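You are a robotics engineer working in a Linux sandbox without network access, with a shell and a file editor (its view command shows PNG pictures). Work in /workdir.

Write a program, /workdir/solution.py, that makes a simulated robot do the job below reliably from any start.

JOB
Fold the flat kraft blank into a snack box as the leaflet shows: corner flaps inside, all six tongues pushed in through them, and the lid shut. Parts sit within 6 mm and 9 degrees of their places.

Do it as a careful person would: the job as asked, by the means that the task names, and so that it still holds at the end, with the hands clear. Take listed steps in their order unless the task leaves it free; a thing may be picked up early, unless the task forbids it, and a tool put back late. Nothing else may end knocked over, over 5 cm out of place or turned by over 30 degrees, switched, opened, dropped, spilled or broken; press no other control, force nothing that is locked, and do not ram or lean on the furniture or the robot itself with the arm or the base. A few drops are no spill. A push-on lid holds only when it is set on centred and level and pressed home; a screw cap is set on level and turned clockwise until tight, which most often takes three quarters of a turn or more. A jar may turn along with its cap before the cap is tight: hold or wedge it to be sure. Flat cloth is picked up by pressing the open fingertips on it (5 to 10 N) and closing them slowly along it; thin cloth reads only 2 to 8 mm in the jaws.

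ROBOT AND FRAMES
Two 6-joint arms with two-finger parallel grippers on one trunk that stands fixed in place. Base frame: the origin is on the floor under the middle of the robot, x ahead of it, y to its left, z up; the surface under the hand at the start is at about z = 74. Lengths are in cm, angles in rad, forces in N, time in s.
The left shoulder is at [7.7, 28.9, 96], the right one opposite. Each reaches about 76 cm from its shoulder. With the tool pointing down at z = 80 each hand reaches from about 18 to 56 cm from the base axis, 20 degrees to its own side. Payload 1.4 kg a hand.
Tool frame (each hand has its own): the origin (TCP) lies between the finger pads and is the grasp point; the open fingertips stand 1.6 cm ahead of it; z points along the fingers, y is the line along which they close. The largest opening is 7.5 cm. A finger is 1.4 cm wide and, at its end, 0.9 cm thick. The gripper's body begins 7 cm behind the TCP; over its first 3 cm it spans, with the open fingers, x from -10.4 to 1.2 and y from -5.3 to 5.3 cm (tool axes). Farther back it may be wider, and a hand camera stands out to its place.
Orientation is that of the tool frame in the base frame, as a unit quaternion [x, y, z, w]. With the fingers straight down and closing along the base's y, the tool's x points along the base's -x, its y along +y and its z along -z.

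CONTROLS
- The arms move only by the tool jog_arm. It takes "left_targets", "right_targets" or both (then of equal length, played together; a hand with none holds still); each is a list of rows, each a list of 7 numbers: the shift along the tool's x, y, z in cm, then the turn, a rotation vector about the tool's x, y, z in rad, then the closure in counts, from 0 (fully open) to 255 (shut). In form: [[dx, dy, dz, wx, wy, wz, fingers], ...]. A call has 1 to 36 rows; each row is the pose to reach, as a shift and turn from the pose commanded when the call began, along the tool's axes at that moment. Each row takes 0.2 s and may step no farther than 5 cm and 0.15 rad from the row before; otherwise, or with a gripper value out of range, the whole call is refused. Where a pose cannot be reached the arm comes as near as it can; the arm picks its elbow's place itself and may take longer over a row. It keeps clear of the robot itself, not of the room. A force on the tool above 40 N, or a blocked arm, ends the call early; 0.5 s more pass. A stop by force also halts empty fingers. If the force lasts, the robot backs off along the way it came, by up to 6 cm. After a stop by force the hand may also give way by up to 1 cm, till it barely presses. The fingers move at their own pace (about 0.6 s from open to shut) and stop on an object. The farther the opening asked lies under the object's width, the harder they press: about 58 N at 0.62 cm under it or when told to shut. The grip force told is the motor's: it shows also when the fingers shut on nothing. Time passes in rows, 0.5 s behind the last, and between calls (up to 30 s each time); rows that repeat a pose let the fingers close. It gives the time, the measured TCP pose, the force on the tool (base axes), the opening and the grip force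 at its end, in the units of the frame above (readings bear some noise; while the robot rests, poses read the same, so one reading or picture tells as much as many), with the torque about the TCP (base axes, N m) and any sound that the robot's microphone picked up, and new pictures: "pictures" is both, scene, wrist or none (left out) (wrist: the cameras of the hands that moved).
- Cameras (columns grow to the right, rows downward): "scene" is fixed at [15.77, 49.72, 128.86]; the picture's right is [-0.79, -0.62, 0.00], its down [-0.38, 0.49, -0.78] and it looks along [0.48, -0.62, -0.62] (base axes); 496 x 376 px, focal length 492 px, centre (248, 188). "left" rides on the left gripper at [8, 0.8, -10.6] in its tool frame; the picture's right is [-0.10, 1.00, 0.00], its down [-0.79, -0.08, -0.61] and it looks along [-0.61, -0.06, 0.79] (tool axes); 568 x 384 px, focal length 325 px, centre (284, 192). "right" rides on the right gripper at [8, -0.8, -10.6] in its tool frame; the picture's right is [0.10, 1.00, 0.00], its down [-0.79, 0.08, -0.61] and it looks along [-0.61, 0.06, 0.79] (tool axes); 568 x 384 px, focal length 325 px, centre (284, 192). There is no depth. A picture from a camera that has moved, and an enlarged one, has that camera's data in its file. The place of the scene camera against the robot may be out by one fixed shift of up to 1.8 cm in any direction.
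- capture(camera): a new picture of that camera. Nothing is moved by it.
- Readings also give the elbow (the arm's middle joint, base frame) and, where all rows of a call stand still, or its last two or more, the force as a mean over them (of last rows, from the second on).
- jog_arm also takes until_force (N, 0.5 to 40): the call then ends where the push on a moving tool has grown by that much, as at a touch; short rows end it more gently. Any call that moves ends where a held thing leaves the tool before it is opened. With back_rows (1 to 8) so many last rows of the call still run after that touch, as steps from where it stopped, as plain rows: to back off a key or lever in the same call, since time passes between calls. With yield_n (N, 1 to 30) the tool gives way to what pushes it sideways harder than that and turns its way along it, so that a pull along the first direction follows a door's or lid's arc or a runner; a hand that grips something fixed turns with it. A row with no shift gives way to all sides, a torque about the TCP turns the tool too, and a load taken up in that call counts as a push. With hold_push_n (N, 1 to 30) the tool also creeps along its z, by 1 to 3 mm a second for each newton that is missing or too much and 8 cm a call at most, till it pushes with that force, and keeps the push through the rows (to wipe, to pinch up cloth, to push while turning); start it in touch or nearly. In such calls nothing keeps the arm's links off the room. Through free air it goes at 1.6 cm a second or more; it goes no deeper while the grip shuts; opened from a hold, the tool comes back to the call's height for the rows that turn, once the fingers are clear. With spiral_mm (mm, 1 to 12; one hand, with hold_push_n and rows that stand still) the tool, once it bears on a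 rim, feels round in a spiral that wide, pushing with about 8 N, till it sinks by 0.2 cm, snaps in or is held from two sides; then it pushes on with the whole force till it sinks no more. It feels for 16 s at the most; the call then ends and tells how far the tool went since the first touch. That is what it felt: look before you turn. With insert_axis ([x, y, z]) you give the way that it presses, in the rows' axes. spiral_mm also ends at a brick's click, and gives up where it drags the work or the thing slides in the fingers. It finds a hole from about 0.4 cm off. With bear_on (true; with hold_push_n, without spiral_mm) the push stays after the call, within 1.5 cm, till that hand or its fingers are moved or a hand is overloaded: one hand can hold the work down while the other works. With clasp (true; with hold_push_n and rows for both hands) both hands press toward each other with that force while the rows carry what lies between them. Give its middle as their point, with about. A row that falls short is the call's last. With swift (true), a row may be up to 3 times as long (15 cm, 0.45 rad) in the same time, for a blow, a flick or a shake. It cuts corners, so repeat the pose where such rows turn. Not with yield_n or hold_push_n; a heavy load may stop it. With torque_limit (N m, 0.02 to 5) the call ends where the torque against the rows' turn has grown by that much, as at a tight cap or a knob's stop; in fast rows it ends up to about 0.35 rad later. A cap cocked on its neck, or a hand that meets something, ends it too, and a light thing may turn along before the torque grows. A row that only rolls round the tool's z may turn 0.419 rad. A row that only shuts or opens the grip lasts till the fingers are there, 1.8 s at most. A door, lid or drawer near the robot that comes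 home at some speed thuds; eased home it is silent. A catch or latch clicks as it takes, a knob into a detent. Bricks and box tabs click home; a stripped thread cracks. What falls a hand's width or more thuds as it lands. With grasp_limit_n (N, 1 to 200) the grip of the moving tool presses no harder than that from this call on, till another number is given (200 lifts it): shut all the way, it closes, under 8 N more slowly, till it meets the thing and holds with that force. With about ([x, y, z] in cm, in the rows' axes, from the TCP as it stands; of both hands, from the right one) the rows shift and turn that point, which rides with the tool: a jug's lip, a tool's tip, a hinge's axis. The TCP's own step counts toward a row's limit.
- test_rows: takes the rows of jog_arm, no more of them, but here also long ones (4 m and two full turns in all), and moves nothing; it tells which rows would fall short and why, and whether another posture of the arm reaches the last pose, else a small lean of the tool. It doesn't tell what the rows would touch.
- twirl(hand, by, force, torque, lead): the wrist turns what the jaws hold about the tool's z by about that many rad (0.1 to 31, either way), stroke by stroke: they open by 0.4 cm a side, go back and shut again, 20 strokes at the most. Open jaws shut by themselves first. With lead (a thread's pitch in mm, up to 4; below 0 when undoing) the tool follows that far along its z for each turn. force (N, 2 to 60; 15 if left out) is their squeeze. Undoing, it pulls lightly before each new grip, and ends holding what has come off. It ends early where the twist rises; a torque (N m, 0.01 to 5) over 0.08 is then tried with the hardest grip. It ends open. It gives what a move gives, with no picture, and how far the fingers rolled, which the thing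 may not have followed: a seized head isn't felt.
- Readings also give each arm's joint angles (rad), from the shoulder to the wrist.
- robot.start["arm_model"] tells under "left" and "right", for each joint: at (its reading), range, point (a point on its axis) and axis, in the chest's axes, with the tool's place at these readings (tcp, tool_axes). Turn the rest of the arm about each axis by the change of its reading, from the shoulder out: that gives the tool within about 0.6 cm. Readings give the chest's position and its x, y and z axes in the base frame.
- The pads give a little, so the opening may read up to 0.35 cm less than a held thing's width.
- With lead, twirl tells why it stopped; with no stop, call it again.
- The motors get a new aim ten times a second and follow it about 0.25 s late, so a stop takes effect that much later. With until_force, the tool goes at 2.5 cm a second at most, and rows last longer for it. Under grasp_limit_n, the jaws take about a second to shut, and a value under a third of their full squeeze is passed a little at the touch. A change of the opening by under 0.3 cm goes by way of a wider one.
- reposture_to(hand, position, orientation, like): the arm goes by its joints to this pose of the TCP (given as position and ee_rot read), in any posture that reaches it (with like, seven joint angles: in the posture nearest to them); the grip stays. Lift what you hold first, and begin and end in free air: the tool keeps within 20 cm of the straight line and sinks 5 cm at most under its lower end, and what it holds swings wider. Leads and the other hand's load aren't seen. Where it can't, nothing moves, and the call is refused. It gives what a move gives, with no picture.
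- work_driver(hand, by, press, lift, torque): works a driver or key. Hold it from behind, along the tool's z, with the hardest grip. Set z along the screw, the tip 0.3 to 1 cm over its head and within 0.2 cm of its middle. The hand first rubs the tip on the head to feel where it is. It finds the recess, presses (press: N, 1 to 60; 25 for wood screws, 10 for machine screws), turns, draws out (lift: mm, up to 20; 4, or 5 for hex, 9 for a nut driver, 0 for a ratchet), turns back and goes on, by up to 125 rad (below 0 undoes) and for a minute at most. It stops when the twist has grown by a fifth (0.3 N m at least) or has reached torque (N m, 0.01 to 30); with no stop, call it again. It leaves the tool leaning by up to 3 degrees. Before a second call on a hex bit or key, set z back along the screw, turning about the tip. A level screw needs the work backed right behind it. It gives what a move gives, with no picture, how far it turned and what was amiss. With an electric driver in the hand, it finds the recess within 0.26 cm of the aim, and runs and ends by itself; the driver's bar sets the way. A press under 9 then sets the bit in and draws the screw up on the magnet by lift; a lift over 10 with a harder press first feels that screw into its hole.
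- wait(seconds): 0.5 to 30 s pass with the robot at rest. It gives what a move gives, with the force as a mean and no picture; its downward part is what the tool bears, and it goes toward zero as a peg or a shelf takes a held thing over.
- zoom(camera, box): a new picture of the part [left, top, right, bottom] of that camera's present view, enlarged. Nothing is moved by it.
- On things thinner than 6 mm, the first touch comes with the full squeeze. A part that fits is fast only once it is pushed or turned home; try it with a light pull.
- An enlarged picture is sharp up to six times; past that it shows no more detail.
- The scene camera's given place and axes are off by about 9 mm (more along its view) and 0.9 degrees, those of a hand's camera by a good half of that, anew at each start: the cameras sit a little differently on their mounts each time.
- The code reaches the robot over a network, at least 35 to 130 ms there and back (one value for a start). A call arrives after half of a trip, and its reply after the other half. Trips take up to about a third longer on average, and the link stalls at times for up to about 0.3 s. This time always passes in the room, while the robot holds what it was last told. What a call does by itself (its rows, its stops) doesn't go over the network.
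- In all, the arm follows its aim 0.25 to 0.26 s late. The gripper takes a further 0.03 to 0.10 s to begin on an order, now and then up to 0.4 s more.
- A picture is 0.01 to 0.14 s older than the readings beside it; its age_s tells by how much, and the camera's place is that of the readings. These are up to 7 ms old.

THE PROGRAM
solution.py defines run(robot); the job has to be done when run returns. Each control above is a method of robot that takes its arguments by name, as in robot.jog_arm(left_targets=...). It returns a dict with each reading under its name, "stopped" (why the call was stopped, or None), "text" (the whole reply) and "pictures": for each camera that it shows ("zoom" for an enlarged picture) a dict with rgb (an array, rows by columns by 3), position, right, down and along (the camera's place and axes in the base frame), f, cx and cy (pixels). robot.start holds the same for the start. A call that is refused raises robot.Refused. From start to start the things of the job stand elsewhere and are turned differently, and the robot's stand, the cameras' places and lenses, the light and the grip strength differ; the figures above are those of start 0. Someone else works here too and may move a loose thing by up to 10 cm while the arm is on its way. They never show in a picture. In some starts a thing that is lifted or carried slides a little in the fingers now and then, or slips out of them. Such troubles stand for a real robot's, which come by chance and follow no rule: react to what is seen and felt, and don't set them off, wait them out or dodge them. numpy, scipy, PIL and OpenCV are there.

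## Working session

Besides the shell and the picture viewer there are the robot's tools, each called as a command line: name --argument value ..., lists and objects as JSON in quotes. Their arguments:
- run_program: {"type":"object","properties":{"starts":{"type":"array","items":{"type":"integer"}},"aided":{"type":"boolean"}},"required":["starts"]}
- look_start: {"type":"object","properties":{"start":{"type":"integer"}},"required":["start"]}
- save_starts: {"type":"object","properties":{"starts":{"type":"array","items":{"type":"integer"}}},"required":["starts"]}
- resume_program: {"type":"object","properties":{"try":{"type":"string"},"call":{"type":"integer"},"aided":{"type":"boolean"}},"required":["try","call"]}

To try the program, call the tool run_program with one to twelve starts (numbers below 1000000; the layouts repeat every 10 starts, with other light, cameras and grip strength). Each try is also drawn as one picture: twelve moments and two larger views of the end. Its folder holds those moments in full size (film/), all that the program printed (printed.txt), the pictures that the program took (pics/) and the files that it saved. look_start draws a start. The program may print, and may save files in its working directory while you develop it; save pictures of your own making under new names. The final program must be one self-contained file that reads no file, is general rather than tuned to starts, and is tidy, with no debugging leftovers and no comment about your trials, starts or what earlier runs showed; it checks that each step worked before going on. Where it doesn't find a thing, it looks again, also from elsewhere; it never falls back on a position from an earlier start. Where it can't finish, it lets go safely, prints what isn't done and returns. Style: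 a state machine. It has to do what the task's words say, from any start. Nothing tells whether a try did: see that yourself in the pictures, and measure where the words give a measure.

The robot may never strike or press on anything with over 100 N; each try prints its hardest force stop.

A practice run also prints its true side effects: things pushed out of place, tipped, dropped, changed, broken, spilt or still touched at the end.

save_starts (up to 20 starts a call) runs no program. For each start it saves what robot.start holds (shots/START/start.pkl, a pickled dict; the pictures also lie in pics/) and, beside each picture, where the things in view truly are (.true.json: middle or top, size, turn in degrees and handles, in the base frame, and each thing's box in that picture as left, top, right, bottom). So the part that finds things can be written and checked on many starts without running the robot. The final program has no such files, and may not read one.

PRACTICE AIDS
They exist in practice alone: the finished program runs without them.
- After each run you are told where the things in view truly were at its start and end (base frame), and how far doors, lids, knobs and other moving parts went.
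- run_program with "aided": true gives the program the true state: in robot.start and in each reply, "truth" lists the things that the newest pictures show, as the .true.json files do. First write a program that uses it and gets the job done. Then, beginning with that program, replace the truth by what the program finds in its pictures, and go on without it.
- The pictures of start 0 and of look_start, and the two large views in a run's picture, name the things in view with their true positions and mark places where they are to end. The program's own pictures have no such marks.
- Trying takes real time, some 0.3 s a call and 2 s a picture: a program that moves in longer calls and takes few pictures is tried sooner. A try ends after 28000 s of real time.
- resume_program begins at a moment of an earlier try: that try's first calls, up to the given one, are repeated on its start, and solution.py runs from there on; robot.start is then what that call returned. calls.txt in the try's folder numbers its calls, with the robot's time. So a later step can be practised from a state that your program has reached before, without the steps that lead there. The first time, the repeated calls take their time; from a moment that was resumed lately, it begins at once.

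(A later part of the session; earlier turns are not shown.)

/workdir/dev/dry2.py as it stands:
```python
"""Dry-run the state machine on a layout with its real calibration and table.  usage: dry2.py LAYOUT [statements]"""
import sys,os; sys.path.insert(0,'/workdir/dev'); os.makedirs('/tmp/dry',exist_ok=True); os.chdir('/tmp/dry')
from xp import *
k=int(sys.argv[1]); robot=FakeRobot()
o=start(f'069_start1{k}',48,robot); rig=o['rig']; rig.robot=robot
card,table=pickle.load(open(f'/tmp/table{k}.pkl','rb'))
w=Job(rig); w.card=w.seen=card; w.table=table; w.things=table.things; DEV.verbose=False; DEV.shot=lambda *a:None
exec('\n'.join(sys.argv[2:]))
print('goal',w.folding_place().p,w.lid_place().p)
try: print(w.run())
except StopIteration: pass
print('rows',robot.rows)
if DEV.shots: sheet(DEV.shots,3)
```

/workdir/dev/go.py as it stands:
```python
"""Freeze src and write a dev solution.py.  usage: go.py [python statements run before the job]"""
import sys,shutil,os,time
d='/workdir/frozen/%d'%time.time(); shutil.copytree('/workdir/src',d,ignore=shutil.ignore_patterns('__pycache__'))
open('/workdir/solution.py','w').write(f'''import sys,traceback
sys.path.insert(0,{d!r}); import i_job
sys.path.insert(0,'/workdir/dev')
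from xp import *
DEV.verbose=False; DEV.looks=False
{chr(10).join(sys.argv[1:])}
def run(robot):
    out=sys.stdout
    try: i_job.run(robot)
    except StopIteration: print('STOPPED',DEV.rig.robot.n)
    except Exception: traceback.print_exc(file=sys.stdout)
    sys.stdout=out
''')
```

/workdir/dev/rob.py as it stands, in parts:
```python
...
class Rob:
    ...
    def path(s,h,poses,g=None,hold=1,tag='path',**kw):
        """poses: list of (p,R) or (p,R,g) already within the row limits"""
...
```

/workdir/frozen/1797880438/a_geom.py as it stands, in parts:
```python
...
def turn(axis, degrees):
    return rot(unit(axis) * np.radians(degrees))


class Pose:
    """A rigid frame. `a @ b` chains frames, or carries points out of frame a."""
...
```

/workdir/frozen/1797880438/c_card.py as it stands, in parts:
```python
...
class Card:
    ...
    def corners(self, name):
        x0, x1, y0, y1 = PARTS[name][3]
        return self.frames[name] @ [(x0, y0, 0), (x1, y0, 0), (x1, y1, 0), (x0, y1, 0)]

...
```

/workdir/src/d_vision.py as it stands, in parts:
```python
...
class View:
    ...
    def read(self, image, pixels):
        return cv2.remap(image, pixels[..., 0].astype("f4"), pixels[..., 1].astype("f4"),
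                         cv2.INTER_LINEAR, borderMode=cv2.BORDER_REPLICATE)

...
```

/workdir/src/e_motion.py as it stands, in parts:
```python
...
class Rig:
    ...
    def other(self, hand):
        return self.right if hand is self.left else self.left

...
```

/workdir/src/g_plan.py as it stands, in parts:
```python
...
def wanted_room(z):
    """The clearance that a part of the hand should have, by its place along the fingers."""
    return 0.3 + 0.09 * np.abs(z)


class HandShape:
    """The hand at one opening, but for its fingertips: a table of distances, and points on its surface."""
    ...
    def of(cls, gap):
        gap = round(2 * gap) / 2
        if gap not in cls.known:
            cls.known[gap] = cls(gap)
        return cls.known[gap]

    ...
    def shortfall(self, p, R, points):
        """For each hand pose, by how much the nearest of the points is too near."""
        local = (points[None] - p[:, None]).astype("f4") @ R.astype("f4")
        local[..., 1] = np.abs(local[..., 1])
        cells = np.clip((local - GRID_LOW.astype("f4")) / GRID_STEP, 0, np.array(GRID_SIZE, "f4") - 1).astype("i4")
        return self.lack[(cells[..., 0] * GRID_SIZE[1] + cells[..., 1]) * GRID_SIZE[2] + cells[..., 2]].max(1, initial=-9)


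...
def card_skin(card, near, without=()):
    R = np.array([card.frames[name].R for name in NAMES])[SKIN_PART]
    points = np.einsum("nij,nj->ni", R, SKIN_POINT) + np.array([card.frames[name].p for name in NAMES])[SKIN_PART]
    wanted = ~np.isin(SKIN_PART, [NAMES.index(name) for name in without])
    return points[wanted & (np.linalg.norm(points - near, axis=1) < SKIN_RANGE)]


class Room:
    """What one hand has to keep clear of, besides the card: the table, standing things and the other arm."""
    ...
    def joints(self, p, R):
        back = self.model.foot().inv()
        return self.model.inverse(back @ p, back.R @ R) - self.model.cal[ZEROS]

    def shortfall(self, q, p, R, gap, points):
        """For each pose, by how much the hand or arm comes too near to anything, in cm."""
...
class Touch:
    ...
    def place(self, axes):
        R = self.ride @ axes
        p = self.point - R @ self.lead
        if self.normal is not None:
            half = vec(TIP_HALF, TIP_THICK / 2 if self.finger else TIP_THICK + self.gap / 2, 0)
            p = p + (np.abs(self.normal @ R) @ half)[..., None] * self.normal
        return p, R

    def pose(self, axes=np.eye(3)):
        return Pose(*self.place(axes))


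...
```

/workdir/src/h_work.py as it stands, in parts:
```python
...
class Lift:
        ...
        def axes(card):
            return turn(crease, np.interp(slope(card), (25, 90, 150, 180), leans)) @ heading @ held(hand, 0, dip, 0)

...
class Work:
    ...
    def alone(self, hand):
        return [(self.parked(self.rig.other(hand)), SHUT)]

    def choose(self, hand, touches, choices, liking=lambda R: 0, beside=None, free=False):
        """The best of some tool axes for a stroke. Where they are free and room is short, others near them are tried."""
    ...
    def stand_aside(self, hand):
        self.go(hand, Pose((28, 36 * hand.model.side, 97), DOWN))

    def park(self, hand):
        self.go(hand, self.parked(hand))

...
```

```bash
cd /workdir; cat > /tmp/e3.py <<'EOF'
import sys; sys.path.insert(0,'dev'); from ed import sub
sub('i','''"wall" + side, -1.5, 1.2, 4.5), 12)''','''"wall" + side, -0.7, 1.2, 4.5, slants=range(-45, 46, 5)), 12)''')
EOF
python3 /tmp/e3.py; cat > /tmp/t1.py <<'EOF'
import g_plan as G, h_work as H
def why(w,hand,touches,axes,beside=None):
    room=w.room(hand,beside); room0=G.Room(hand,w.things)
    for t in touches:
        p,R=t.place(axes[None]); q=room.joints(p,R)
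        pts=G.card_skin(t.card,p[0],t.without); sh=G.HandShape.of(t.gap)
        l=[sh.shortfall(p,R,pts[k:k+1])[0] for k in range(len(pts))]; k=int(np.argmax(l))
        heights = p[:, 2:] + R[:, 2] @ sh.corners.T - TABLE
        a=room.shortfall(q,p,R,t.gap,pts)[0]
        if a>0.3: print('  WHY all %.1f alone %.1f card %.1f'%(a,room0.shortfall(q,p,R,t.gap,pts)[0],l[k]),'at',np.round(t.card.pose.inv()@pts[k],1),'tool',np.round(Pose(p[0],R[0]).inv()@pts[k],1),'things %.1f'%sh.shortfall(p,R,w.things)[0],'table %.1f'%(G.wanted_room(sh.corners[:,2])-heights).max(),np.round(q[0],2))
old=Job.choose
def ch(w,hand,touches,choices,liking=lambda R:0,beside=None,free=False):
    ax=old(w,hand,touches,choices,liking,beside,free); why(w,hand,touches[::max(1,len(touches)//3)],ax,beside); return ax
Job.choose=ch
EOF
for k in 0 1 2 3 4 5 6 7 8 9; do [ -f /tmp/table$k.pkl ] && echo $k; done | xargs -P2 -I{} sh -c "python3 dev/dry2.py {} \"exec(open('/tmp/t1.py').read())\" > /tmp/d{}.txt 2>&1"; for k in 0 1 2 3 4 5 6 7 8 9; do echo "== $k"; grep -v "edge\|begun\|risen\|poke\|roll \|HOLD\|rolled\|shoved\|drag\|goal\|^rows" /tmp/d$k.txt 2>/dev/null | awk '/^STATE/{s=$3" "$4;next}{if(s!=""){print s; s=""}; print}' | cut -c1-160; done
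```

```text
== 0
tuck_flaps t=39
   choose R (0, 25, 0) 3.0/0.9
  WHY all 0.9 alone 0.9 card 0.9 at [-4.1 12.  11.4] tool [-4.   2.8 -3.2] things -4.5 table -0.1 [ 0.63  0.69  2.08 -0.63  2.16  0.29]
   choose L (0, 25, 0) 3.0/0.9
  WHY all 0.9 alone 0.9 card 0.9 at [ 3.4 12.  11.4] tool [-4.  -3.5 -3.2] things -4.5 table -0.1 [ 0.65  0.66  2.13 -0.72  2.12  0.34]
press_lip t=50
None
== 1
tuck_flaps t=23
   choose R (0, 25, 0) 3.0/0.9
  WHY all 0.9 alone 0.9 card 0.9 at [-4.1 12.  11.4] tool [-4.   2.8 -3.2] things -4.5 table -0.1 [ 0.6   0.85  1.75 -0.46  2.1   0.3 ]
   choose L (0, 25, 0) 3.0/0.9
  WHY all 0.9 alone 0.9 card 0.9 at [ 3.4 12.  11.4] tool [-4.  -3.5 -3.2] things -4.5 table -0.1 [ 0.5   0.73  1.99 -0.68  2.01  0.32]
press_lip t=34
None
== 2
tuck_flaps t=22
   choose R (0, 25, 0) 3.0/0.9
  WHY all 0.9 alone 0.9 card 0.9 at [-4.1 12.  11.4] tool [-4.   2.8 -3.2] things -4.6 table -0.1 [ 0.65  0.88  1.68 -0.41  2.19  0.26]
   choose L (0, 25, 0) 3.0/0.9
  WHY all 0.9 alone 0.9 card 0.9 at [ 3.4 12.  11.4] tool [-4.  -3.5 -3.2] things -4.6 table -0.1 [ 0.48  0.73  2.   -0.68  1.97  0.17]
press_lip t=33
None
== 3
tuck_flaps t=24
   choose R (0, 25, 0) 3.0/0.9
  WHY all 0.9 alone 0.9 card 0.9 at [-4.1 12.  11.4] tool [-4.   2.8 -3.2] things -4.6 table -0.1 [ 0.79  0.84  1.75 -0.39  2.28  0.4 ]
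   choose L (0, 25, 0) 3.0/0.9
  WHY all 0.9 alone 0.9 card 0.9 at [ 3.4 12.  11.4] tool [-4.  -3.5 -3.2] things -4.6 table -0.1 [ 0.44  0.58  2.34 -0.88  1.96  0.17]
press_lip t=35
None
== 4
tuck_flaps t=22
   choose R (0, 25, 0) 3.0/0.9
  WHY all 0.9 alone 0.9 card 0.9 at [-4.1 12.  11.4] tool [-4.   2.8 -3.2] things -4.7 table -0.1 [ 0.56  0.76  1.92 -0.62  2.1   0.26]
   choose L (0, 25, 0) 3.0/0.9
  WHY all 0.9 alone 0.9 card 0.9 at [ 3.4 12.  11.4] tool [-4.  -3.5 -3.2] things -4.7 table -0.1 [ 0.58  0.79  1.86 -0.57  2.08  0.26]
stand_up t=31
   choose L (-3, 40, -4) 3.3/0.9
  WHY all 0.9 alone 0.9 card -0.0 at [ 7.1 20.6  2.8] tool [ 1.2 -0.5 -3.5] things -6.6 table 0.9 [ 0.59  0.74  1.97 -0.36  1.97  0.42]
press_lip t=33
None
== 5
tuck_flaps t=22
   choose R (0, 25, 0) 3.0/0.9
  WHY all 0.9 alone 0.9 card 0.9 at [-4.1 12.  11.4] tool [-4.   2.8 -3.2] things -4.6 table -0.1 [ 0.53  0.67  2.14 -0.68  2.02  0.29]
   choose L (0, 25, 0) 3.0/0.9
  WHY all 0.9 alone 0.9 card 0.9 at [ 3.4 12.  11.4] tool [-4.  -3.5 -3.2] things -4.6 table -0.1 [ 0.68  0.72  2.   -0.6   2.17  0.35]
stand_up t=32
   choose R (-65, 62, 0) 2.3/0.6
  WHY all 0.6 alone 0.6 card 0.6 at [-4.1 23.9  0. ] tool [-7.9 -2.4 -4.9] things -4.2 table -10.6 [ 0.36  0.46  1.78  0.59  1.2  -0.67]
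shut_lid t=33
   choose L (-1, 44, 36) 5.1/1.5
  WHY all 1.5 alone -4.0 card -4.0 at [ 7.4 23.9  0.5] tool [ 5.8  0.4 -5.5] things -4.7 table -16.7 [0.94 0.68 1.26 0.64 2.17 0.12]
press_lip t=34
None
== 6
== 7
tuck_flaps t=26
   choose R (0, 25, 0) 3.0/0.9
  WHY all 0.9 alone 0.9 card 0.9 at [-4.1 12.  11.4] tool [-4.   2.8 -3.2] things -4.5 table -0.1 [ 0.63  0.68  2.08 -0.66  2.15  0.28]
   choose L (0, 25, 0) 3.0/0.9
  WHY all 0.9 alone 0.9 card 0.9 at [ 3.4 12.  11.4] tool [-4.  -3.5 -3.2] things -4.5 table -0.1 [ 0.64  0.65  2.14 -0.75  2.13  0.35]
press_lip t=37
None
== 8
tuck_flaps t=21
   choose R (0, 25, 0) 3.0/0.9
  WHY all 0.9 alone 0.9 card 0.9 at [-4.1 12.  11.4] tool [-4.   2.8 -3.2] things -4.5 table -0.1 [ 0.71  0.76  1.91 -0.52  2.19  0.34]
   choose L (0, 25, 0) 3.0/0.9
  WHY all 0.9 alone 0.9 card 0.9 at [ 3.4 12.  11.4] tool [-4.  -3.5 -3.2] things -4.5 table -0.1 [ 0.53  0.6   2.27 -0.85  2.03  0.31]
press_lip t=32
None
== 9
shut_wall wallR
  WHY all 0.3 alone 0.3 card -3.3 at [ 7.1 10.4  6.3] tool [ 0.7 -1.3  2.6] things -1.7 table -1.7 [-0.05  0.95  1.76  0.63  0.29 -0.15]
  WHY all 0.3 alone 0.3 card -3.3 at [ 7.1 10.4  6.3] tool [ 0.7 -1.3  2.6] things -1.7 table -1.7 [-0.05  0.95  1.76  0.63  0.29 -0.15]
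tuck_flaps t=49
   choose R (0, 25, 0) 3.0/0.9
  WHY all 0.9 alone 0.9 card 0.9 at [-4.1 12.  11.4] tool [-4.   2.8 -3.2] things -4.5 table -0.1 [ 0.75  0.71  1.99 -0.62  2.23  0.35]
   choose L (0, 25, 0) 3.0/0.9
  WHY all 0.9 alone 0.9 card 0.9 at [ 3.4 12.  11.4] tool [-4.  -3.5 -3.2] things -4.5 table -0.1 [ 0.53  0.64  2.2  -0.73  2.08  0.27]
press_lip t=60
None
```

```bash
cd /workdir; cat > /tmp/e4.py <<'EOF'
import sys; sys.path.insert(0,'dev'); from ed import sub
sub('i','''"wall" + side, -0.7, 1.2, 4.5, slants''','''"wall" + side, -1, 1, 4.5, slants''')
sub('i','''        axes = self.choose(hand, stations, np.array([turn(card.pose.R[:, 2], lean) @ aim(-Z, x=way * across)
                                                     for lean in range(-40, 41, 5) for way in (1, -1)]), beside=self.alone(hand))
        self.park(rig.other(hand))
''','''        self.stand_aside(rig.right)
        axes = self.choose(hand, stations, np.array([turn(card.pose.R[:, 2], lean) @ aim(-Z, x=way * across)
                                                     for lean in range(-40, 41, 5) for way in (1, -1)]))
''')
EOF
python3 /tmp/e4.py; python3 dev/dry2.py 5 "exec(open('/tmp/t1.py').read())" 2>&1 | grep -A12 "tuck" | grep -v "edge\|begun\|risen" | cut -c1-150; python3 dev/go.py "DEV.looks=('gripped','swept','back','ruled','rolled','door','shoved','squeezed','tucked','taken','poked','stood','pressed')" "DEV.holds=[(0.45,0),(0.6,0),(0.75,0)]"
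```

```text
STATE 0 tuck_flaps  t=22 cpu=22
   choose R (0, 25, 0) 1.5/0.5
  WHY all 0.5 alone 0.5 card 0.5 at [-4.4 12.  11.4] tool [-3.8  2.5 -2.9] things -4.6 table -0.4 [ 0.53  0.65  2.14 -0.67  2.02  0.29]
   choose L (0, 25, 0) 1.5/0.5
  WHY all 0.5 alone 0.5 card 0.5 at [ 3.  12.  11.4] tool [-3.8 -3.9 -2.9] things -4.6 table -0.4 [ 0.69  0.71  2.   -0.59  2.17  0.35]
STATE 0 set_skirt skirtR t=23 cpu=23
STATE 0 set_skirt skirtL t=24 cpu=24
```

run_program --starts '[30,31,32,33,34,35,36,37,38,39]' --aided true

```text
start 30: the program ran to its end; ended at 1720 s after 950 calls; force stops 0; side effects: none; picture: runs/076_start30/film.png
truly, at the start (base frame, cm): kraft snack box middle [52.2, -5.7, 74.0], turned 25.0 degrees; kraft snack box left back tongue middle [40.1, -7.0, 75.0], turned to -0.0 degrees (shut 65.0, open 0.0); kraft snack box left front tongue middle [43.4, -14.1, 75.0], turned to -0.0 degrees (shut 65.0, open 0.0); kraft snack box left wall middle [43.2, -9.8, 74.7], turned to 12.0 degrees (shut 90.0, open 0.0); kraft snack box left lid tongue middle [34.6, 10.1, 74.4], turned to -0.0 degrees (shut 36.0, open 0.0); kraft snack box left lid skirt middle [36.5, 6.8, 74.3], turned to 12.0 degrees (shut 90.0, open 0.0); kraft snack box left lid corner flap middle [33.3, 13.4, 74.3], turned to -0.0 degrees (shut 90.0, open 0.0); kraft snack box left front corner flap middle [47.1, -17.5, 74.7], turned to -0.0 degrees (shut 90.0, open 0.0); kraft snack box left back corner flap middle [40.9, -1.5, 74.0], turned to 0.0 degrees (shut 90.0, open 0.0); large gold collar middle [43.5, -30.0, 75.7], turned -90.0 degrees; kraft snack box lid lip middle [41.5, 17.2, 74.4], turned to 12.0 degrees (shut 90.0, open 0.0); kraft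 snack box lid middle [44.6, 10.6, 74.0], turned to -0.0 degrees (shut 90.0, open 0.0); kraft snack box back wall middle [48.4, 2.4, 74.0], turned to -0.0 degrees (shut 90.0, open 0.0); kraft snack box front wall middle [55.9, -13.6, 74.7], turned to 12.0 degrees (shut 90.0, open 0.0); kraft snack box right lid skirt middle [52.7, 14.4, 74.3], turned to 12.0 degrees (shut 90.0, open 0.0); kraft snack box right lid tongue middle [51.4, 17.9, 74.4], turned to -0.0 degrees (shut 36.0, open 0.0)
truly, at the end (base frame, cm): large gold collar middle [43.5, -30.0, 75.7], turned -90.0 degrees; kraft snack box right lid corner flap middle [42.0, 7.9, 78.8], turned to 92.2 degrees (shut 90.0, open 0.0); kraft snack box right lid tongue middle [41.8, 7.2, 78.6], turned to 35.0 degrees (shut 36.0, open 0.0); kraft snack box right lid skirt middle [39.6, 4.1, 79.0], turned to 90.6 degrees (shut 90.0, open 0.0); kraft snack box right wall middle [40.2, 3.8, 77.1], turned to 90.1 degrees (shut 90.0, open 0.0); kraft snack box back wall middle [43.3, -4.6, 77.3], turned to 89.0 degrees (shut 90.0, open 0.0); kraft snack box lid lip middle [49.2, 5.7, 78.9], turned to 83.4 degrees (shut 90.0, open 0.0); kraft snack box front wall middle [49.0, 5.4, 77.2], turned to 88.7 degrees (shut 90.0, open 0.0); kraft snack box lid middle [46.2, 0.4, 80.4], turned to 91.3 degrees (shut 90.0, open 0.0); kraft tape roll middle [54.5, 34.5, 75.8], turned -90.0 degrees; kraft snack box left lid skirt middle [52.7, -3.3, 79.0], turned to 90.5 degrees (shut 90.0, open 0.0); tower base middle [44.5, -49.5, 75.7], turned -90.0 degrees; kraft snack box left wall middle [52.2, -3.0, 77.1], turned to 90.2 degrees (shut 90.0, open 0.0); small gold collar middle [61.0, -32.5, 75.5], turned -90.0 degrees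; kraft snack box left lid corner flap middle [54.7, 0.6, 78.8], turned to 92.7 degrees (shut 90.0, open 0.0); kraft snack box left lid tongue middle [54.3, 0.1, 78.5], turned to 41.3 degrees (shut 36.0, open 0.0)
truly, parts that move: kraft snack box left back tongue turns from 65 (shut) to 0 (open) degrees: -0 at the start, -0 to 84.6 on the way, 66 at the end; kraft snack box left front tongue turns from 65 (shut) to 0 (open) degrees: -0 at the start, -0 to 83.9 on the way, 46.4 at the end; kraft snack box left wall turns from 90 (shut) to 0 (open) degrees: 12 at the start, 12 to 138.9 on the way, 90.2 at the end; kraft snack box left lid tongue turns from 36 (shut) to 0 (open) degrees: -0 at the start, -0 to 97 on the way, 41.3 at the end; kraft snack box left lid skirt turns from 90 (shut) to 0 (open) degrees: 12 at the start, 12 to 148.7 on the way, 90.5 at the end; kraft snack box left lid corner flap turns from 90 (shut) to 0 (open) degrees: -0 at the start, -0.1 to 163.7 on the way, 92.7 at the end; kraft snack box left front corner flap turns from 90 (shut) to 0 (open) degrees: -0 at the start, -0.1 to 152.3 on the way, 89.8 at the end; kraft snack box left back corner flap turns from 90 (shut) to 0 (open) degrees: 0 at the start, 0 to 150.6 on the way, 89.7 at the end

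start 31: the program ran to its end; ended at 1635 s after 815 calls; force stops 1, the hardest at 40 N; side effects: kraft right front ear is still touched; picture: runs/076_start31/film.png
truly, at the start (base frame, cm): kraft snack box middle [54.8, -3.7, 74.0], turned 19.0 degrees; kraft snack box left lid tongue middle [39.0, 13.8, 74.4], turned to -0.0 degrees (shut 36.0, open 0.0); kraft snack box left lid skirt middle [40.5, 10.3, 74.3], turned to 12.0 degrees (shut 90.0, open 0.0); kraft snack box left lid corner flap middle [38.0, 17.2, 74.3], turned to -0.0 degrees (shut 90.0, open 0.0); kraft snack box left front tongue middle [45.2, -11.2, 75.0], turned to -0.0 degrees (shut 65.0, open 0.0); kraft snack box left back tongue middle [42.6, -3.8, 75.0], turned to -0.0 degrees (shut 65.0, open 0.0); kraft snack box left back corner flap middle [44.1, 1.6, 74.0], turned to 0.0 degrees (shut 90.0, open 0.0); kraft snack box left wall middle [45.5, -6.9, 74.7], turned to 12.0 degrees (shut 90.0, open 0.0); kraft snack box left front corner flap middle [48.5, -15.0, 74.7], turned to -0.0 degrees (shut 90.0, open 0.0); kraft snack box lid middle [49.0, 13.3, 74.0], turned to -0.0 degrees (shut 90.0, open 0.0); kraft snack box lid lip middle [46.6, 20.2, 74.4], turned to 12.0 degrees (shut 90.0, open 0.0); large gold collar middle [53.5, -25.0, 75.7], turned -90.0 degrees; kraft snack box back wall middle [51.9, 4.7, 74.0], turned to -0.0 degrees (shut 90.0, open 0.0); kraft snack box front wall middle [57.7, -12.0, 74.7], turned to 12.0 degrees (shut 90.0, open 0.0); kraft snack box right lid skirt middle [57.4, 16.2, 74.3], turned to 12.0 degrees (shut 90.0, open 0.0); kraft snack box right lid tongue middle [56.5, 19.8, 74.4], turned to -0.0 degrees (shut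 36.0, open 0.0)
truly, at the end (base frame, cm): kraft snack box middle [19.3, -18.2, 10.1], turned 88.0 degrees; large gold collar middle [55.2, -24.4, 75.7], turned -91.0 degrees; tower base middle [54.5, -44.5, 75.7], turned -90.0 degrees; kraft tape roll middle [64.5, 39.5, 75.8], turned -90.0 degrees; small gold collar middle [71.0, -27.5, 75.5], turned -90.0 degrees
truly, parts that move: kraft snack box left lid tongue turns from 36 (shut) to 0 (open) degrees: -0 at the start, -0 to -0 on the way, -0 at the end; kraft snack box left lid skirt turns from 90 (shut) to 0 (open) degrees: 12 at the start, 12 to 12 on the way, 12 at the end; kraft snack box left lid corner flap turns from 90 (shut) to 0 (open) degrees: -0 at the start, -0.1 to -0 on the way, -0.1 at the end; kraft snack box left front tongue turns from 65 (shut) to 0 (open) degrees: -0 at the start, -0 to 80.8 on the way, 59.3 at the end; kraft snack box left back tongue turns from 65 (shut) to 0 (open) degrees: -0 at the start, -0 to 87.3 on the way, 60.3 at the end; kraft snack box left back corner flap turns from 90 (shut) to 0 (open) degrees: 0 at the start, 0 to 149.8 on the way, 86.2 at the end; kraft snack box left wall turns from 90 (shut) to 0 (open) degrees: 12 at the start, 12 to 139.5 on the way, 66 at the end; kraft snack box left front corner flap turns from 90 (shut) to 0 (open) degrees: -0 at the start, -0 to 151 on the way, 86.5 at the end

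start 32: the program ran to its end; ended at 1412 s after 707 calls; force stops 0; side effects: none; picture: runs/076_start32/film.png
truly, at the start (base frame, cm): kraft snack box middle [55.7, -0.2, 74.0], turned 23.0 degrees; kraft snack box left front tongue middle [46.6, -8.3, 75.0], turned to -0.0 degrees (shut 65.0, open 0.0); kraft snack box left front corner flap middle [50.2, -11.9, 74.7], turned to -0.0 degrees (shut 90.0, open 0.0); kraft snack box left lid tongue middle [38.7, 16.1, 74.4], turned to -0.0 degrees (shut 36.0, open 0.0); kraft snack box left lid corner flap middle [37.5, 19.5, 74.3], turned to -0.0 degrees (shut 90.0, open 0.0); kraft snack box left lid skirt middle [40.5, 12.8, 74.3], turned to 12.0 degrees (shut 90.0, open 0.0); kraft snack box left wall middle [46.7, -4.1, 74.7], turned to 11.9 degrees (shut 90.0, open 0.0); large gold collar middle [53.5, -25.0, 75.7], turned -90.0 degrees; kraft snack box left back tongue middle [43.6, -1.1, 75.0], turned to -0.0 degrees (shut 65.0, open 0.0); kraft snack box left back corner flap middle [44.6, 4.3, 74.0], turned to 0.0 degrees (shut 90.0, open 0.0); kraft snack box lid lip middle [45.8, 23.0, 74.4], turned to 12.0 degrees (shut 90.0, open 0.0); kraft snack box lid middle [48.7, 16.3, 74.0], turned to -0.0 degrees (shut 90.0, open 0.0); kraft snack box front wall middle [59.2, -8.3, 74.7], turned to 11.8 degrees (shut 90.0, open 0.0); kraft snack box back wall middle [52.2, 8.0, 74.0], turned to -0.0 degrees (shut 90.0, open 0.0); kraft snack box right lid tongue middle [55.7, 23.4, 74.4], turned to -0.0 degrees (shut 36.0, open 0.0); kraft snack box right lid corner flap middle [54.2, 26.6, 74.3], turned to -0.0 degrees (shut 90.0, open 0.0)
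truly, at the end (base frame, cm): kraft snack box middle [27.0, 12.7, 9.6], turned 55.0 degrees; large gold collar middle [53.5, -25.0, 75.7], turned -90.0 degrees; tower base middle [54.5, -44.5, 75.7], turned -90.0 degrees; kraft tape roll middle [64.5, 39.5, 75.8], turned -90.0 degrees; small gold collar middle [71.0, -27.5, 75.5], turned -90.0 degrees
truly, parts that move: kraft snack box left front tongue turns from 65 (shut) to 0 (open) degrees: -0 at the start, -0 to 53.4 on the way, 25.8 at the end; kraft snack box left front corner flap turns from 90 (shut) to 0 (open) degrees: -0 at the start, -0.1 to 154.1 on the way, 90.4 at the end; kraft snack box left lid tongue turns from 36 (shut) to 0 (open) degrees: -0 at the start, -0 to -0 on the way, -0 at the end; kraft snack box left lid corner flap turns from 90 (shut) to 0 (open) degrees: -0 at the start, -0.1 to -0 on the way, -0.1 at the end; kraft snack box left lid skirt turns from 90 (shut) to 0 (open) degrees: 12 at the start, 12 to 12 on the way, 12 at the end; kraft snack box left wall turns from 90 (shut) to 0 (open) degrees: 11.9 at the start, 11.9 to 140.3 on the way, 75 at the end; kraft snack box left back tongue turns from 65 (shut) to 0 (open) degrees: -0 at the start, -0 to 73 on the way, 58.8 at the end; kraft snack box left back corner flap turns from 90 (shut) to 0 (open) degrees: 0 at the start, 0 to 153.3 on the way, 90 at the end

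start 33: the program ran to its end; ended at 2101 s after 1144 calls; force stops 0; side effects: none; picture: runs/076_start33/film.png
truly, at the start (base frame, cm): kraft snack box middle [48.0, 4.7, 74.0], turned 7.0 degrees; kraft snack box left front corner flap middle [39.6, -5.0, 74.7], turned to -0.0 degrees (shut 90.0, open 0.0); kraft snack box left front tongue middle [37.1, -0.6, 75.0], turned to -0.0 degrees (shut 65.0, open 0.0); large gold collar middle [43.5, -20.0, 75.7], turned -90.0 degrees; kraft snack box left back tongue middle [36.1, 7.1, 75.0], turned to -0.0 degrees (shut 65.0, open 0.0); kraft snack box left wall middle [38.3, 3.5, 74.7], turned to 12.0 degrees (shut 90.0, open 0.0); kraft snack box left back corner flap middle [38.6, 12.1, 74.0], turned to 0.0 degrees (shut 90.0, open 0.0); kraft snack box left lid skirt middle [36.9, 21.4, 74.3], turned to 12.0 degrees (shut 90.0, open 0.0); kraft snack box front wall middle [49.2, -4.0, 74.7], turned to 12.0 degrees (shut 90.0, open 0.0); kraft snack box left lid tongue middle [36.1, 25.1, 74.4], turned to -0.0 degrees (shut 36.0, open 0.0); kraft snack box left lid corner flap middle [35.8, 28.6, 74.3], turned to -0.0 degrees (shut 90.0, open 0.0); kraft snack box back wall middle [46.9, 13.6, 74.0], turned to -0.0 degrees (shut 90.0, open 0.0); kraft snack box lid middle [45.8, 22.6, 74.0], turned to -0.0 degrees (shut 90.0, open 0.0); kraft snack box lid lip middle [44.8, 29.8, 74.4], turned to 12.0 degrees (shut 90.0, open 0.0); kraft snack box right back corner flap middle [55.3, 14.2, 74.0], turned to 0.0 degrees (shut 90.0, open 0.0); kraft snack box right front corner flap middle [58.7, -2.6, 74.7], turned to -0.0 degrees (shut 90.0, open 0.0)
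truly, at the end (base frame, cm): kraft snack box middle [57.7, 8.3, 79.7], turned 90.0 degrees; kraft snack box right lid corner flap middle [40.4, 15.6, 75.7], turned to 90.8 degrees (shut 90.0, open 0.0); kraft snack box right lid tongue middle [41.0, 15.6, 76.1], turned to 49.2 degrees (shut 36.0, open 0.0); large gold collar middle [43.5, -20.0, 75.7], turned -90.0 degrees; kraft snack box right lid skirt middle [44.8, 16.0, 75.7], turned to 84.2 degrees (shut 90.0, open 0.0); kraft snack box lid lip middle [38.7, 8.3, 75.5], turned to 82.6 degrees (shut 90.0, open 0.0); kraft snack box right front tongue middle [53.2, 14.7, 84.1], turned to 42.8 degrees (shut 65.0, open 0.0); tower base middle [44.5, -39.5, 75.7], turned -90.0 degrees; kraft snack box right front corner flap middle [55.0, 15.1, 83.0], turned to 90.1 degrees (shut 90.0, open 0.0); kraft snack box lid middle [44.9, 8.3, 74.3], turned to -7.1 degrees (shut 90.0, open 0.0); kraft snack box right wall middle [54.7, 15.2, 80.0], turned to 90.4 degrees (shut 90.0, open 0.0); kraft snack box right back tongue middle [52.1, 14.5, 76.4], turned to 64.1 degrees (shut 65.0, open 0.0); kraft snack box front wall middle [55.3, 8.3, 85.8], turned to 88.1 degrees (shut 90.0, open 0.0); kraft snack box right back corner flap middle [54.4, 15.1, 75.9], turned to 90.1 degrees (shut 90.0, open 0.0); kraft snack box left lid corner flap middle [40.4, 1.0, 75.7], turned to 95.2 degrees (shut 90.0, open 0.0); kraft snack box left lid tongue middle [41.1, 0.5, 75.9], turned to -0.0 degrees (shut 36.0, open 0.0)
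truly, parts that move: kraft snack box left front corner flap turns from 90 (shut) to 0 (open) degrees: -0 at the start, -0 to 150.3 on the way, 90.1 at the end; kraft snack box left front tongue turns from 65 (shut) to 0 (open) degrees: -0 at the start, -0 to 77.8 on the way, 42.2 at the end; kraft snack box left back tongue turns from 65 (shut) to 0 (open) degrees: -0 at the start, -0 to 97.8 on the way, 69.6 at the end; kraft snack box left wall turns from 90 (shut) to 0 (open) degrees: 12 at the start, 12 to 137.6 on the way, 90.3 at the end; kraft snack box left back corner flap turns from 90 (shut) to 0 (open) degrees: 0 at the start, 0 to 147.8 on the way, 90 at the end; kraft snack box left lid skirt turns from 90 (shut) to 0 (open) degrees: 12 at the start, 12 to 149.2 on the way, 82.2 at the end; kraft snack box front wall turns from 90 (shut) to 0 (open) degrees: 12 at the start, 0.7 to 91.1 on the way, 88.1 at the end; kraft snack box left lid tongue turns from 36 (shut) to 0 (open) degrees: -0 at the start, -0 to -0 on the way, -0 at the end

start 34: the program ran to its end; ended at 1481 s after 679 calls; force stops 0; side effects: none; picture: runs/076_start34/film.png
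truly, at the start (base frame, cm): kraft snack box middle [54.1, -5.1, 74.0], turned 41.0 degrees; kraft snack box left lid corner flap middle [30.7, 8.1, 74.3], turned to -0.0 degrees (shut 90.0, open 0.0); kraft snack box left lid tongue middle [32.9, 5.3, 74.4], turned to -0.0 degrees (shut 36.0, open 0.0); kraft snack box left lid skirt middle [35.6, 2.6, 74.3], turned to 12.0 degrees (shut 90.0, open 0.0); kraft snack box lid lip middle [37.6, 14.0, 74.4], turned to 12.0 degrees (shut 90.0, open 0.0); kraft snack box lid middle [42.4, 8.5, 74.0], turned to -0.0 degrees (shut 90.0, open 0.0); kraft snack box right lid corner flap middle [44.5, 19.9, 74.3], turned to -0.0 degrees (shut 90.0, open 0.0); kraft snack box left back corner flap middle [42.1, -4.2, 74.0], turned to 0.0 degrees (shut 90.0, open 0.0); kraft snack box right lid tongue middle [47.0, 17.3, 74.4], turned to -0.0 degrees (shut 36.0, open 0.0); kraft snack box right lid skirt middle [49.2, 14.3, 74.3], turned to 12.0 degrees (shut 90.0, open 0.0); kraft snack box left back tongue middle [42.8, -9.7, 75.0], turned to -0.0 degrees (shut 65.0, open 0.0); kraft snack box back wall middle [48.3, 1.6, 74.0], turned to -0.0 degrees (shut 90.0, open 0.0); kraft snack box left wall middle [46.6, -11.6, 74.7], turned to 11.9 degrees (shut 90.0, open 0.0); kraft snack box left front tongue middle [47.9, -15.6, 75.0], turned to -0.0 degrees (shut 65.0, open 0.0); kraft snack box right back corner flap middle [55.0, 6.8, 74.0], turned to 0.0 degrees (shut 90.0, open 0.0); kraft snack box left front corner flap middle [52.4, -17.9, 74.7], turned to -0.0 degrees (shut 90.0, open 0.0)
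truly, at the end (base frame, cm): large gold collar middle [53.5, -30.0, 75.7], turned -90.0 degrees; kraft tape roll middle [64.5, 34.5, 75.8], turned -90.0 degrees; tower base middle [54.5, -49.5, 75.7], turned -90.0 degrees; small gold collar middle [71.0, -32.5, 75.5], turned -90.0 degrees
truly, parts that move: kraft snack box left lid corner flap turns from 90 (shut) to 0 (open) degrees: -0 at the start, -0.1 to -0 on the way, -0.1 at the end; kraft snack box left lid tongue turns from 36 (shut) to 0 (open) degrees: -0 at the start, -0 to -0 on the way, -0 at the end; kraft snack box left lid skirt turns from 90 (shut) to 0 (open) degrees: 12 at the start, 12 to 12 on the way, 12 at the end; kraft snack box lid lip turns from 90 (shut) to 0 (open) degrees: 12 at the start, 12 to 12 on the way, 12 at the end; kraft snack box lid turns from 90 (shut) to 0 (open) degrees: -0 at the start, -10.5 to -0 on the way, -10.2 at the end; kraft snack box right lid corner flap turns from 90 (shut) to 0 (open) degrees: -0 at the start, -0.1 to -0 on the way, -0.1 at the end; kraft snack box left back corner flap turns from 90 (shut) to 0 (open) degrees: 0 at the start, 0 to 150.3 on the way, 91.8 at the end; kraft snack box right lid tongue turns from 36 (shut) to 0 (open) degrees: -0 at the start, -0 to -0 on the way, -0 at the end

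start 35: the program ran to its end; ended at 1857 s after 937 calls; force stops 0; side effects: none; picture: runs/076_start35/film.png
truly, at the start (base frame, cm): kraft snack box middle [50.4, -12.8, 74.0], turned 2.0 degrees; kraft snack box left lid skirt middle [40.8, 4.8, 74.3], turned to 12.0 degrees (shut 90.0, open 0.0); kraft snack box left lid tongue middle [40.3, 8.6, 74.4], turned to -0.0 degrees (shut 36.0, open 0.0); kraft snack box left lid corner flap middle [40.3, 12.1, 74.3], turned to -0.0 degrees (shut 90.0, open 0.0); kraft snack box left back tongue middle [38.7, -9.3, 75.0], turned to -0.0 degrees (shut 65.0, open 0.0); kraft snack box left back corner flap middle [41.6, -4.6, 74.0], turned to 0.0 degrees (shut 90.0, open 0.0); kraft snack box left front tongue middle [39.0, -17.1, 75.0], turned to -0.0 degrees (shut 65.0, open 0.0); kraft snack box left front corner flap middle [41.1, -21.7, 74.7], turned to -0.0 degrees (shut 90.0, open 0.0); kraft snack box left wall middle [40.5, -13.1, 74.7], turned to 12.0 degrees (shut 90.0, open 0.0); kraft snack box lid middle [49.7, 5.2, 74.0], turned to -0.0 degrees (shut 90.0, open 0.0); kraft snack box lid lip middle [49.4, 12.5, 74.4], turned to 12.0 degrees (shut 90.0, open 0.0); kraft snack box back wall middle [50.0, -3.9, 74.0], turned to -0.0 degrees (shut 90.0, open 0.0); large gold collar middle [48.5, -35.0, 75.7], turned -90.0 degrees; kraft snack box front wall middle [50.7, -21.5, 74.7], turned to 12.0 degrees (shut 90.0, open 0.0); kraft snack box right lid skirt middle [58.6, 5.5, 74.3], turned to 12.0 degrees (shut 90.0, open 0.0); kraft snack box right lid tongue middle [58.8, 9.3, 74.4], turned to -0.0 degrees (shut 36.0, open 0.0)
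truly, at the end (base frame, cm): kraft snack box right lid corner flap middle [40.6, 5.0, 78.8], turned to 92.0 degrees (shut 90.0, open 0.0); kraft snack box back wall middle [43.9, -7.1, 77.3], turned to 88.9 degrees (shut 90.0, open 0.0); kraft snack box right lid tongue middle [40.5, 4.3, 78.6], turned to 34.7 degrees (shut 36.0, open 0.0); large gold collar middle [48.4, -35.4, 75.7], turned -90.0 degrees; kraft snack box right back corner flap middle [38.1, -3.2, 76.9], turned to 89.4 degrees (shut 90.0, open 0.0); kraft snack box right lid skirt middle [38.9, 0.9, 79.0], turned to 90.2 degrees (shut 90.0, open 0.0); kraft snack box lid middle [45.9, -1.7, 80.4], turned to 91.4 degrees (shut 90.0, open 0.0); kraft snack box right wall middle [39.5, 0.7, 77.1], turned to 90.1 degrees (shut 90.0, open 0.0); kraft snack box lid lip middle [48.0, 4.0, 78.9], turned to 83.3 degrees (shut 90.0, open 0.0); kraft snack box front wall middle [47.9, 3.7, 77.2], turned to 88.7 degrees (shut 90.0, open 0.0); kraft snack box left lid skirt middle [53.0, -4.3, 79.0], turned to 89.0 degrees (shut 90.0, open 0.0); kraft tape roll middle [59.5, 29.5, 75.8], turned -90.0 degrees; kraft snack box left lid tongue middle [54.0, -0.7, 78.6], turned to 35.3 degrees (shut 36.0, open 0.0); kraft snack box left lid corner flap middle [54.4, -0.1, 78.8], turned to 91.2 degrees (shut 90.0, open 0.0); tower base middle [49.5, -54.5, 75.7], turned -90.0 degrees; tape dispenser middle [62.4, 46.0, 78.5], turned -90.0 degrees
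truly, parts that move: kraft snack box left lid skirt turns from 90 (shut) to 0 (open) degrees: 12 at the start, 12 to 150.6 on the way, 89 at the end; kraft snack box left lid tongue turns from 36 (shut) to 0 (open) degrees: -0 at the start, -0 to 85.9 on the way, 35.3 at the end; kraft snack box left lid corner flap turns from 90 (shut) to 0 (open) degrees: -0 at the start, -0.1 to 164 on the way, 91.2 at the end; kraft snack box left back tongue turns from 65 (shut) to 0 (open) degrees: -0 at the start, -0 to 87.5 on the way, 69.6 at the end; kraft snack box left back corner flap turns from 90 (shut) to 0 (open) degrees: 0 at the start, 0 to 145.8 on the way, 89.3 at the end; kraft snack box left front tongue turns from 65 (shut) to 0 (open) degrees: -0 at the start, -0 to 97.7 on the way, 45.2 at the end; kraft snack box left front corner flap turns from 90 (shut) to 0 (open) degrees: -0 at the start, -0 to 149.8 on the way, 89.6 at the end; kraft snack box left wall turns from 90 (shut) to 0 (open) degrees: 12 at the start, 12 to 138.1 on the way, 90 at the end

start 36: the program ran to its end; ended at 1631 s after 873 calls; force stops 0; side effects: none; picture: runs/076_start36/film.png
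truly, at the start (base frame, cm): kraft snack box middle [52.7, -11.2, 74.0], turned 24.0 degrees; kraft snack box left back tongue middle [40.5, -12.4, 75.0], turned to -0.0 degrees (shut 65.0, open 0.0); kraft snack box left front tongue middle [43.7, -19.5, 75.0], turned to -0.0 degrees (shut 65.0, open 0.0); kraft snack box left wall middle [43.7, -15.2, 74.7], turned to 12.0 degrees (shut 90.0, open 0.0); kraft snack box left front corner flap middle [47.4, -23.0, 74.7], turned to -0.0 degrees (shut 90.0, open 0.0); kraft snack box left back corner flap middle [41.5, -6.9, 74.0], turned to 0.0 degrees (shut 90.0, open 0.0); kraft snack box left lid corner flap middle [34.0, 8.1, 74.3], turned to -0.0 degrees (shut 90.0, open 0.0); kraft snack box left lid tongue middle [35.4, 4.8, 74.4], turned to -0.0 degrees (shut 36.0, open 0.0); kraft snack box left lid skirt middle [37.2, 1.5, 74.3], turned to 12.0 degrees (shut 90.0, open 0.0); large gold collar middle [48.5, -35.0, 75.7], turned -90.0 degrees; kraft snack box front wall middle [56.3, -19.2, 74.7], turned to 12.0 degrees (shut 90.0, open 0.0); kraft snack box lid lip middle [42.3, 11.9, 74.4], turned to 12.0 degrees (shut 90.0, open 0.0); kraft snack box back wall middle [49.0, -3.1, 74.0], turned to -0.0 degrees (shut 90.0, open 0.0); kraft snack box lid middle [45.3, 5.2, 74.0], turned to -0.0 degrees (shut 90.0, open 0.0); kraft snack box right lid corner flap middle [50.6, 15.6, 74.3], turned to -0.0 degrees (shut 90.0, open 0.0); kraft snack box right lid tongue middle [52.2, 12.4, 74.4], turned to -0.0 degrees (shut 36.0, open 0.0)
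truly, at the end (base frame, cm): kraft snack box right lid corner flap middle [41.7, 4.9, 78.8], turned to 93.1 degrees (shut 90.0, open 0.0); kraft snack box right lid tongue middle [41.5, 4.3, 78.5], turned to 39.0 degrees (shut 36.0, open 0.0); large gold collar middle [48.5, -35.0, 75.7], turned -90.0 degrees; kraft snack box back wall middle [44.2, -7.3, 77.3], turned to 89.0 degrees (shut 90.0, open 0.0); kraft snack box right lid skirt middle [39.6, 1.0, 79.0], turned to 88.1 degrees (shut 90.0, open 0.0); kraft snack box right back corner flap middle [38.7, -3.0, 76.9], turned to 89.5 degrees (shut 90.0, open 0.0); kraft snack box right wall middle [40.2, 0.7, 77.1], turned to 90.1 degrees (shut 90.0, open 0.0); kraft snack box lid lip middle [49.0, 3.5, 78.9], turned to 83.4 degrees (shut 90.0, open 0.0); kraft snack box lid middle [46.6, -2.0, 80.4], turned to 91.3 degrees (shut 90.0, open 0.0); kraft snack box front wall middle [48.9, 3.2, 77.2], turned to 88.6 degrees (shut 90.0, open 0.0); kraft tape roll middle [59.5, 29.5, 75.8], turned -90.0 degrees; kraft snack box left lid skirt middle [53.6, -5.2, 79.0], turned to 84.5 degrees (shut 90.0, open 0.0); kraft snack box left wall middle [52.8, -4.9, 77.1], turned to 90.1 degrees (shut 90.0, open 0.0); kraft snack box left lid tongue middle [54.8, -1.7, 78.5], turned to 35.2 degrees (shut 36.0, open 0.0); kraft snack box left lid corner flap middle [55.0, -1.0, 78.8], turned to 92.4 degrees (shut 90.0, open 0.0); tower base middle [49.5, -54.5, 75.7], turned -90.0 degrees
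truly, parts that move: kraft snack box left back tongue turns from 65 (shut) to 0 (open) degrees: -0 at the start, -0 to 102.9 on the way, 70.3 at the end; kraft snack box left front tongue turns from 65 (shut) to 0 (open) degrees: -0 at the start, -0 to 99 on the way, 50.3 at the end; kraft snack box left wall turns from 90 (shut) to 0 (open) degrees: 12 at the start, 12 to 138.7 on the way, 90.1 at the end; kraft snack box left front corner flap turns from 90 (shut) to 0 (open) degrees: -0 at the start, -0 to 150.7 on the way, 89.7 at the end; kraft snack box left back corner flap turns from 90 (shut) to 0 (open) degrees: 0 at the start, 0 to 147.1 on the way, 89.4 at the end; kraft snack box left lid corner flap turns from 90 (shut) to 0 (open) degrees: -0 at the start, -0.1 to 164.2 on the way, 92.4 at the end; kraft snack box left lid tongue turns from 36 (shut) to 0 (open) degrees: -0 at the start, -0 to 79.7 on the way, 35.2 at the end; kraft snack box left lid skirt turns from 90 (shut) to 0 (open) degrees: 12 at the start, 12 to 152.8 on the way, 84.5 at the end

start 37: the program ran to its end; ended at 1843 s after 948 calls; force stops 0; side effects: none; picture: runs/076_start37/film.png
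truly, at the start (base frame, cm): kraft snack box middle [44.6, -4.2, 74.0], turned -1.0 degrees; kraft snack box left lid skirt middle [36.1, 13.9, 74.3], turned to 12.0 degrees (shut 90.0, open 0.0); kraft snack box left lid tongue middle [35.9, 17.7, 74.4], turned to -0.0 degrees (shut 36.0, open 0.0); kraft snack box left lid corner flap middle [36.1, 21.2, 74.3], turned to -0.0 degrees (shut 90.0, open 0.0); kraft snack box left front corner flap middle [34.7, -12.6, 74.7], turned to -0.0 degrees (shut 90.0, open 0.0); kraft snack box left back corner flap middle [36.3, 4.5, 74.0], turned to 0.0 degrees (shut 90.0, open 0.0); kraft snack box left front tongue middle [32.9, -7.8, 75.0], turned to -0.0 degrees (shut 65.0, open 0.0); kraft snack box left back tongue middle [33.1, 0.0, 75.0], turned to -0.0 degrees (shut 65.0, open 0.0); kraft snack box lid middle [45.0, 13.7, 74.0], turned to -0.0 degrees (shut 90.0, open 0.0); kraft snack box back wall middle [44.8, 4.7, 74.0], turned to -0.0 degrees (shut 90.0, open 0.0); kraft snack box left wall middle [34.7, -4.0, 74.7], turned to 11.9 degrees (shut 90.0, open 0.0); kraft snack box lid lip middle [45.2, 21.0, 74.4], turned to 12.0 degrees (shut 90.0, open 0.0); kraft snack box front wall middle [44.3, -13.0, 74.7], turned to 11.8 degrees (shut 90.0, open 0.0); large gold collar middle [43.5, -30.0, 75.7], turned -90.0 degrees; kraft snack box right lid skirt middle [54.0, 13.5, 74.3], turned to 12.0 degrees (shut 90.0, open 0.0); kraft snack box right lid tongue middle [54.4, 17.2, 74.4], turned to -0.0 degrees (shut 36.0, open 0.0)
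truly, at the end (base frame, cm): large gold collar middle [43.5, -30.0, 75.7], turned -90.0 degrees; kraft snack box right lid corner flap middle [42.3, 8.1, 78.8], turned to 91.6 degrees (shut 90.0, open 0.0); kraft snack box right lid tongue middle [42.1, 7.5, 78.6], turned to 32.9 degrees (shut 36.0, open 0.0); kraft snack box right lid skirt middle [40.0, 4.3, 79.0], turned to 89.9 degrees (shut 90.0, open 0.0); kraft snack box right wall middle [40.6, 4.0, 77.1], turned to 90.2 degrees (shut 90.0, open 0.0); kraft snack box lid lip middle [49.6, 6.0, 78.9], turned to 83.4 degrees (shut 90.0, open 0.0); kraft snack box back wall middle [43.8, -4.4, 77.3], turned to 89.0 degrees (shut 90.0, open 0.0); kraft tape roll middle [54.5, 34.5, 75.8], turned -90.0 degrees; kraft snack box lid middle [46.6, 0.7, 80.4], turned to 91.3 degrees (shut 90.0, open 0.0); kraft snack box left lid skirt middle [53.2, -3.0, 79.0], turned to 90.8 degrees (shut 90.0, open 0.0); tower base middle [44.5, -49.5, 75.7], turned -90.0 degrees; kraft snack box left wall middle [52.6, -2.7, 77.1], turned to 89.9 degrees (shut 90.0, open 0.0); small gold collar middle [61.0, -32.5, 75.5], turned -90.0 degrees; kraft snack box left lid corner flap middle [55.2, 1.0, 78.8], turned to 92.3 degrees (shut 90.0, open 0.0); kraft snack box left lid tongue middle [54.7, 0.5, 78.6], turned to 33.8 degrees (shut 36.0, open 0.0); wide hub middle [66.5, 37.0, 79.9], turned -90.0 degrees
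truly, parts that move: kraft snack box left lid skirt turns from 90 (shut) to 0 (open) degrees: 12 at the start, 12 to 147.8 on the way, 90.8 at the end; kraft snack box left lid tongue turns from 36 (shut) to 0 (open) degrees: -0 at the start, -0 to 76.4 on the way, 33.8 at the end; kraft snack box left lid corner flap turns from 90 (shut) to 0 (open) degrees: -0 at the start, -0 to 161.6 on the way, 92.3 at the end; kraft snack box left front corner flap turns from 90 (shut) to 0 (open) degrees: -0 at the start, -0.2 to 152.2 on the way, 89.6 at the end; kraft snack box left back corner flap turns from 90 (shut) to 0 (open) degrees: 0 at the start, 0 to 148.5 on the way, 89.3 at the end; kraft snack box left front tongue turns from 65 (shut) to 0 (open) degrees: -0 at the start, -0 to 93.2 on the way, 57.7 at the end; kraft snack box left back tongue turns from 65 (shut) to 0 (open) degrees: -0 at the start, -0 to 96.8 on the way, 67.8 at the end; kraft snack box lid turns from 90 (shut) to 0 (open) degrees: -0 at the start, -3.1 to 91.4 on the way, 91.3 at the end

start 38: the program ran to its end; ended at 2339 s after 1255 calls; force stops 0; side effects: none; picture: runs/076_start38/film.png
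truly, at the start (base frame, cm): kraft snack box middle [51.2, -1.0, 74.0], turned 6.0 degrees; kraft snack box left lid skirt middle [40.5, 16.0, 74.3], turned to 12.0 degrees (shut 90.0, open 0.0); kraft snack box left front corner flap middle [42.4, -10.5, 74.7], turned to -0.0 degrees (shut 90.0, open 0.0); kraft snack box left lid tongue middle [39.9, 19.7, 74.4], turned to -0.0 degrees (shut 36.0, open 0.0); kraft snack box left back tongue middle [39.3, 1.8, 75.0], turned to -0.0 degrees (shut 65.0, open 0.0); kraft snack box left back corner flap middle [42.0, 6.6, 74.0], turned to 0.0 degrees (shut 90.0, open 0.0); kraft snack box left front tongue middle [40.1, -6.0, 75.0], turned to -0.0 degrees (shut 65.0, open 0.0); large gold collar middle [48.5, -25.0, 75.7], turned -90.0 degrees; kraft snack box left lid corner flap middle [39.7, 23.3, 74.3], turned to -0.0 degrees (shut 90.0, open 0.0); kraft snack box left wall middle [41.4, -2.0, 74.7], turned to 12.0 degrees (shut 90.0, open 0.0); kraft snack box lid middle [49.5, 16.9, 74.0], turned to -0.0 degrees (shut 90.0, open 0.0); kraft snack box front wall middle [52.0, -9.7, 74.7], turned to 12.0 degrees (shut 90.0, open 0.0); kraft snack box back wall middle [50.3, 7.9, 74.0], turned to -0.0 degrees (shut 90.0, open 0.0); kraft snack box lid lip middle [48.7, 24.1, 74.4], turned to 12.0 degrees (shut 90.0, open 0.0); kraft snack box right lid skirt middle [58.4, 17.7, 74.3], turned to 12.0 degrees (shut 90.0, open 0.0); kraft snack box right back corner flap middle [58.8, 8.3, 74.0], turned to 0.0 degrees (shut 90.0, open 0.0)
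truly, at the end (base frame, cm): kraft snack box middle [44.6, 9.9, 74.0], turned 166.0 degrees; kraft snack box right lid corner flap middle [38.5, 16.0, 81.4], turned to 92.9 degrees (shut 90.0, open 0.0); kraft snack box right lid tongue middle [38.2, 15.5, 81.0], turned to 39.2 degrees (shut 36.0, open 0.0); kraft snack box right lid skirt middle [37.1, 11.9, 80.5], turned to 81.3 degrees (shut 90.0, open 0.0); kraft snack box lid lip middle [46.0, 15.8, 82.0], turned to 83.9 degrees (shut 90.0, open 0.0); kraft snack box right front corner flap middle [38.7, 14.4, 77.1], turned to 89.7 degrees (shut 90.0, open 0.0); kraft snack box right wall middle [37.9, 11.6, 77.1], turned to 90.0 degrees (shut 90.0, open 0.0); kraft snack box lid middle [44.5, 9.7, 81.9], turned to 77.7 degrees (shut 90.0, open 0.0); kraft snack box front wall middle [46.0, 15.6, 77.2], turned to 88.1 degrees (shut 90.0, open 0.0); kraft snack box right back corner flap middle [37.0, 7.6, 76.9], turned to 89.4 degrees (shut 90.0, open 0.0); large gold collar middle [48.6, -24.9, 75.7], turned -90.0 degrees; kraft snack box left lid corner flap middle [51.9, 13.0, 81.5], turned to 125.7 degrees (shut 90.0, open 0.0); kraft snack box back wall middle [43.2, 4.3, 77.3], turned to 88.2 degrees (shut 90.0, open 0.0); kraft snack box left lid skirt middle [52.0, 8.2, 80.5], turned to 87.8 degrees (shut 90.0, open 0.0); kraft snack box left wall middle [51.3, 8.3, 77.1], turned to 90.0 degrees (shut 90.0, open 0.0); kraft snack box left back tongue middle [49.7, 4.7, 79.3], turned to 67.2 degrees (shut 65.0, open 0.0)
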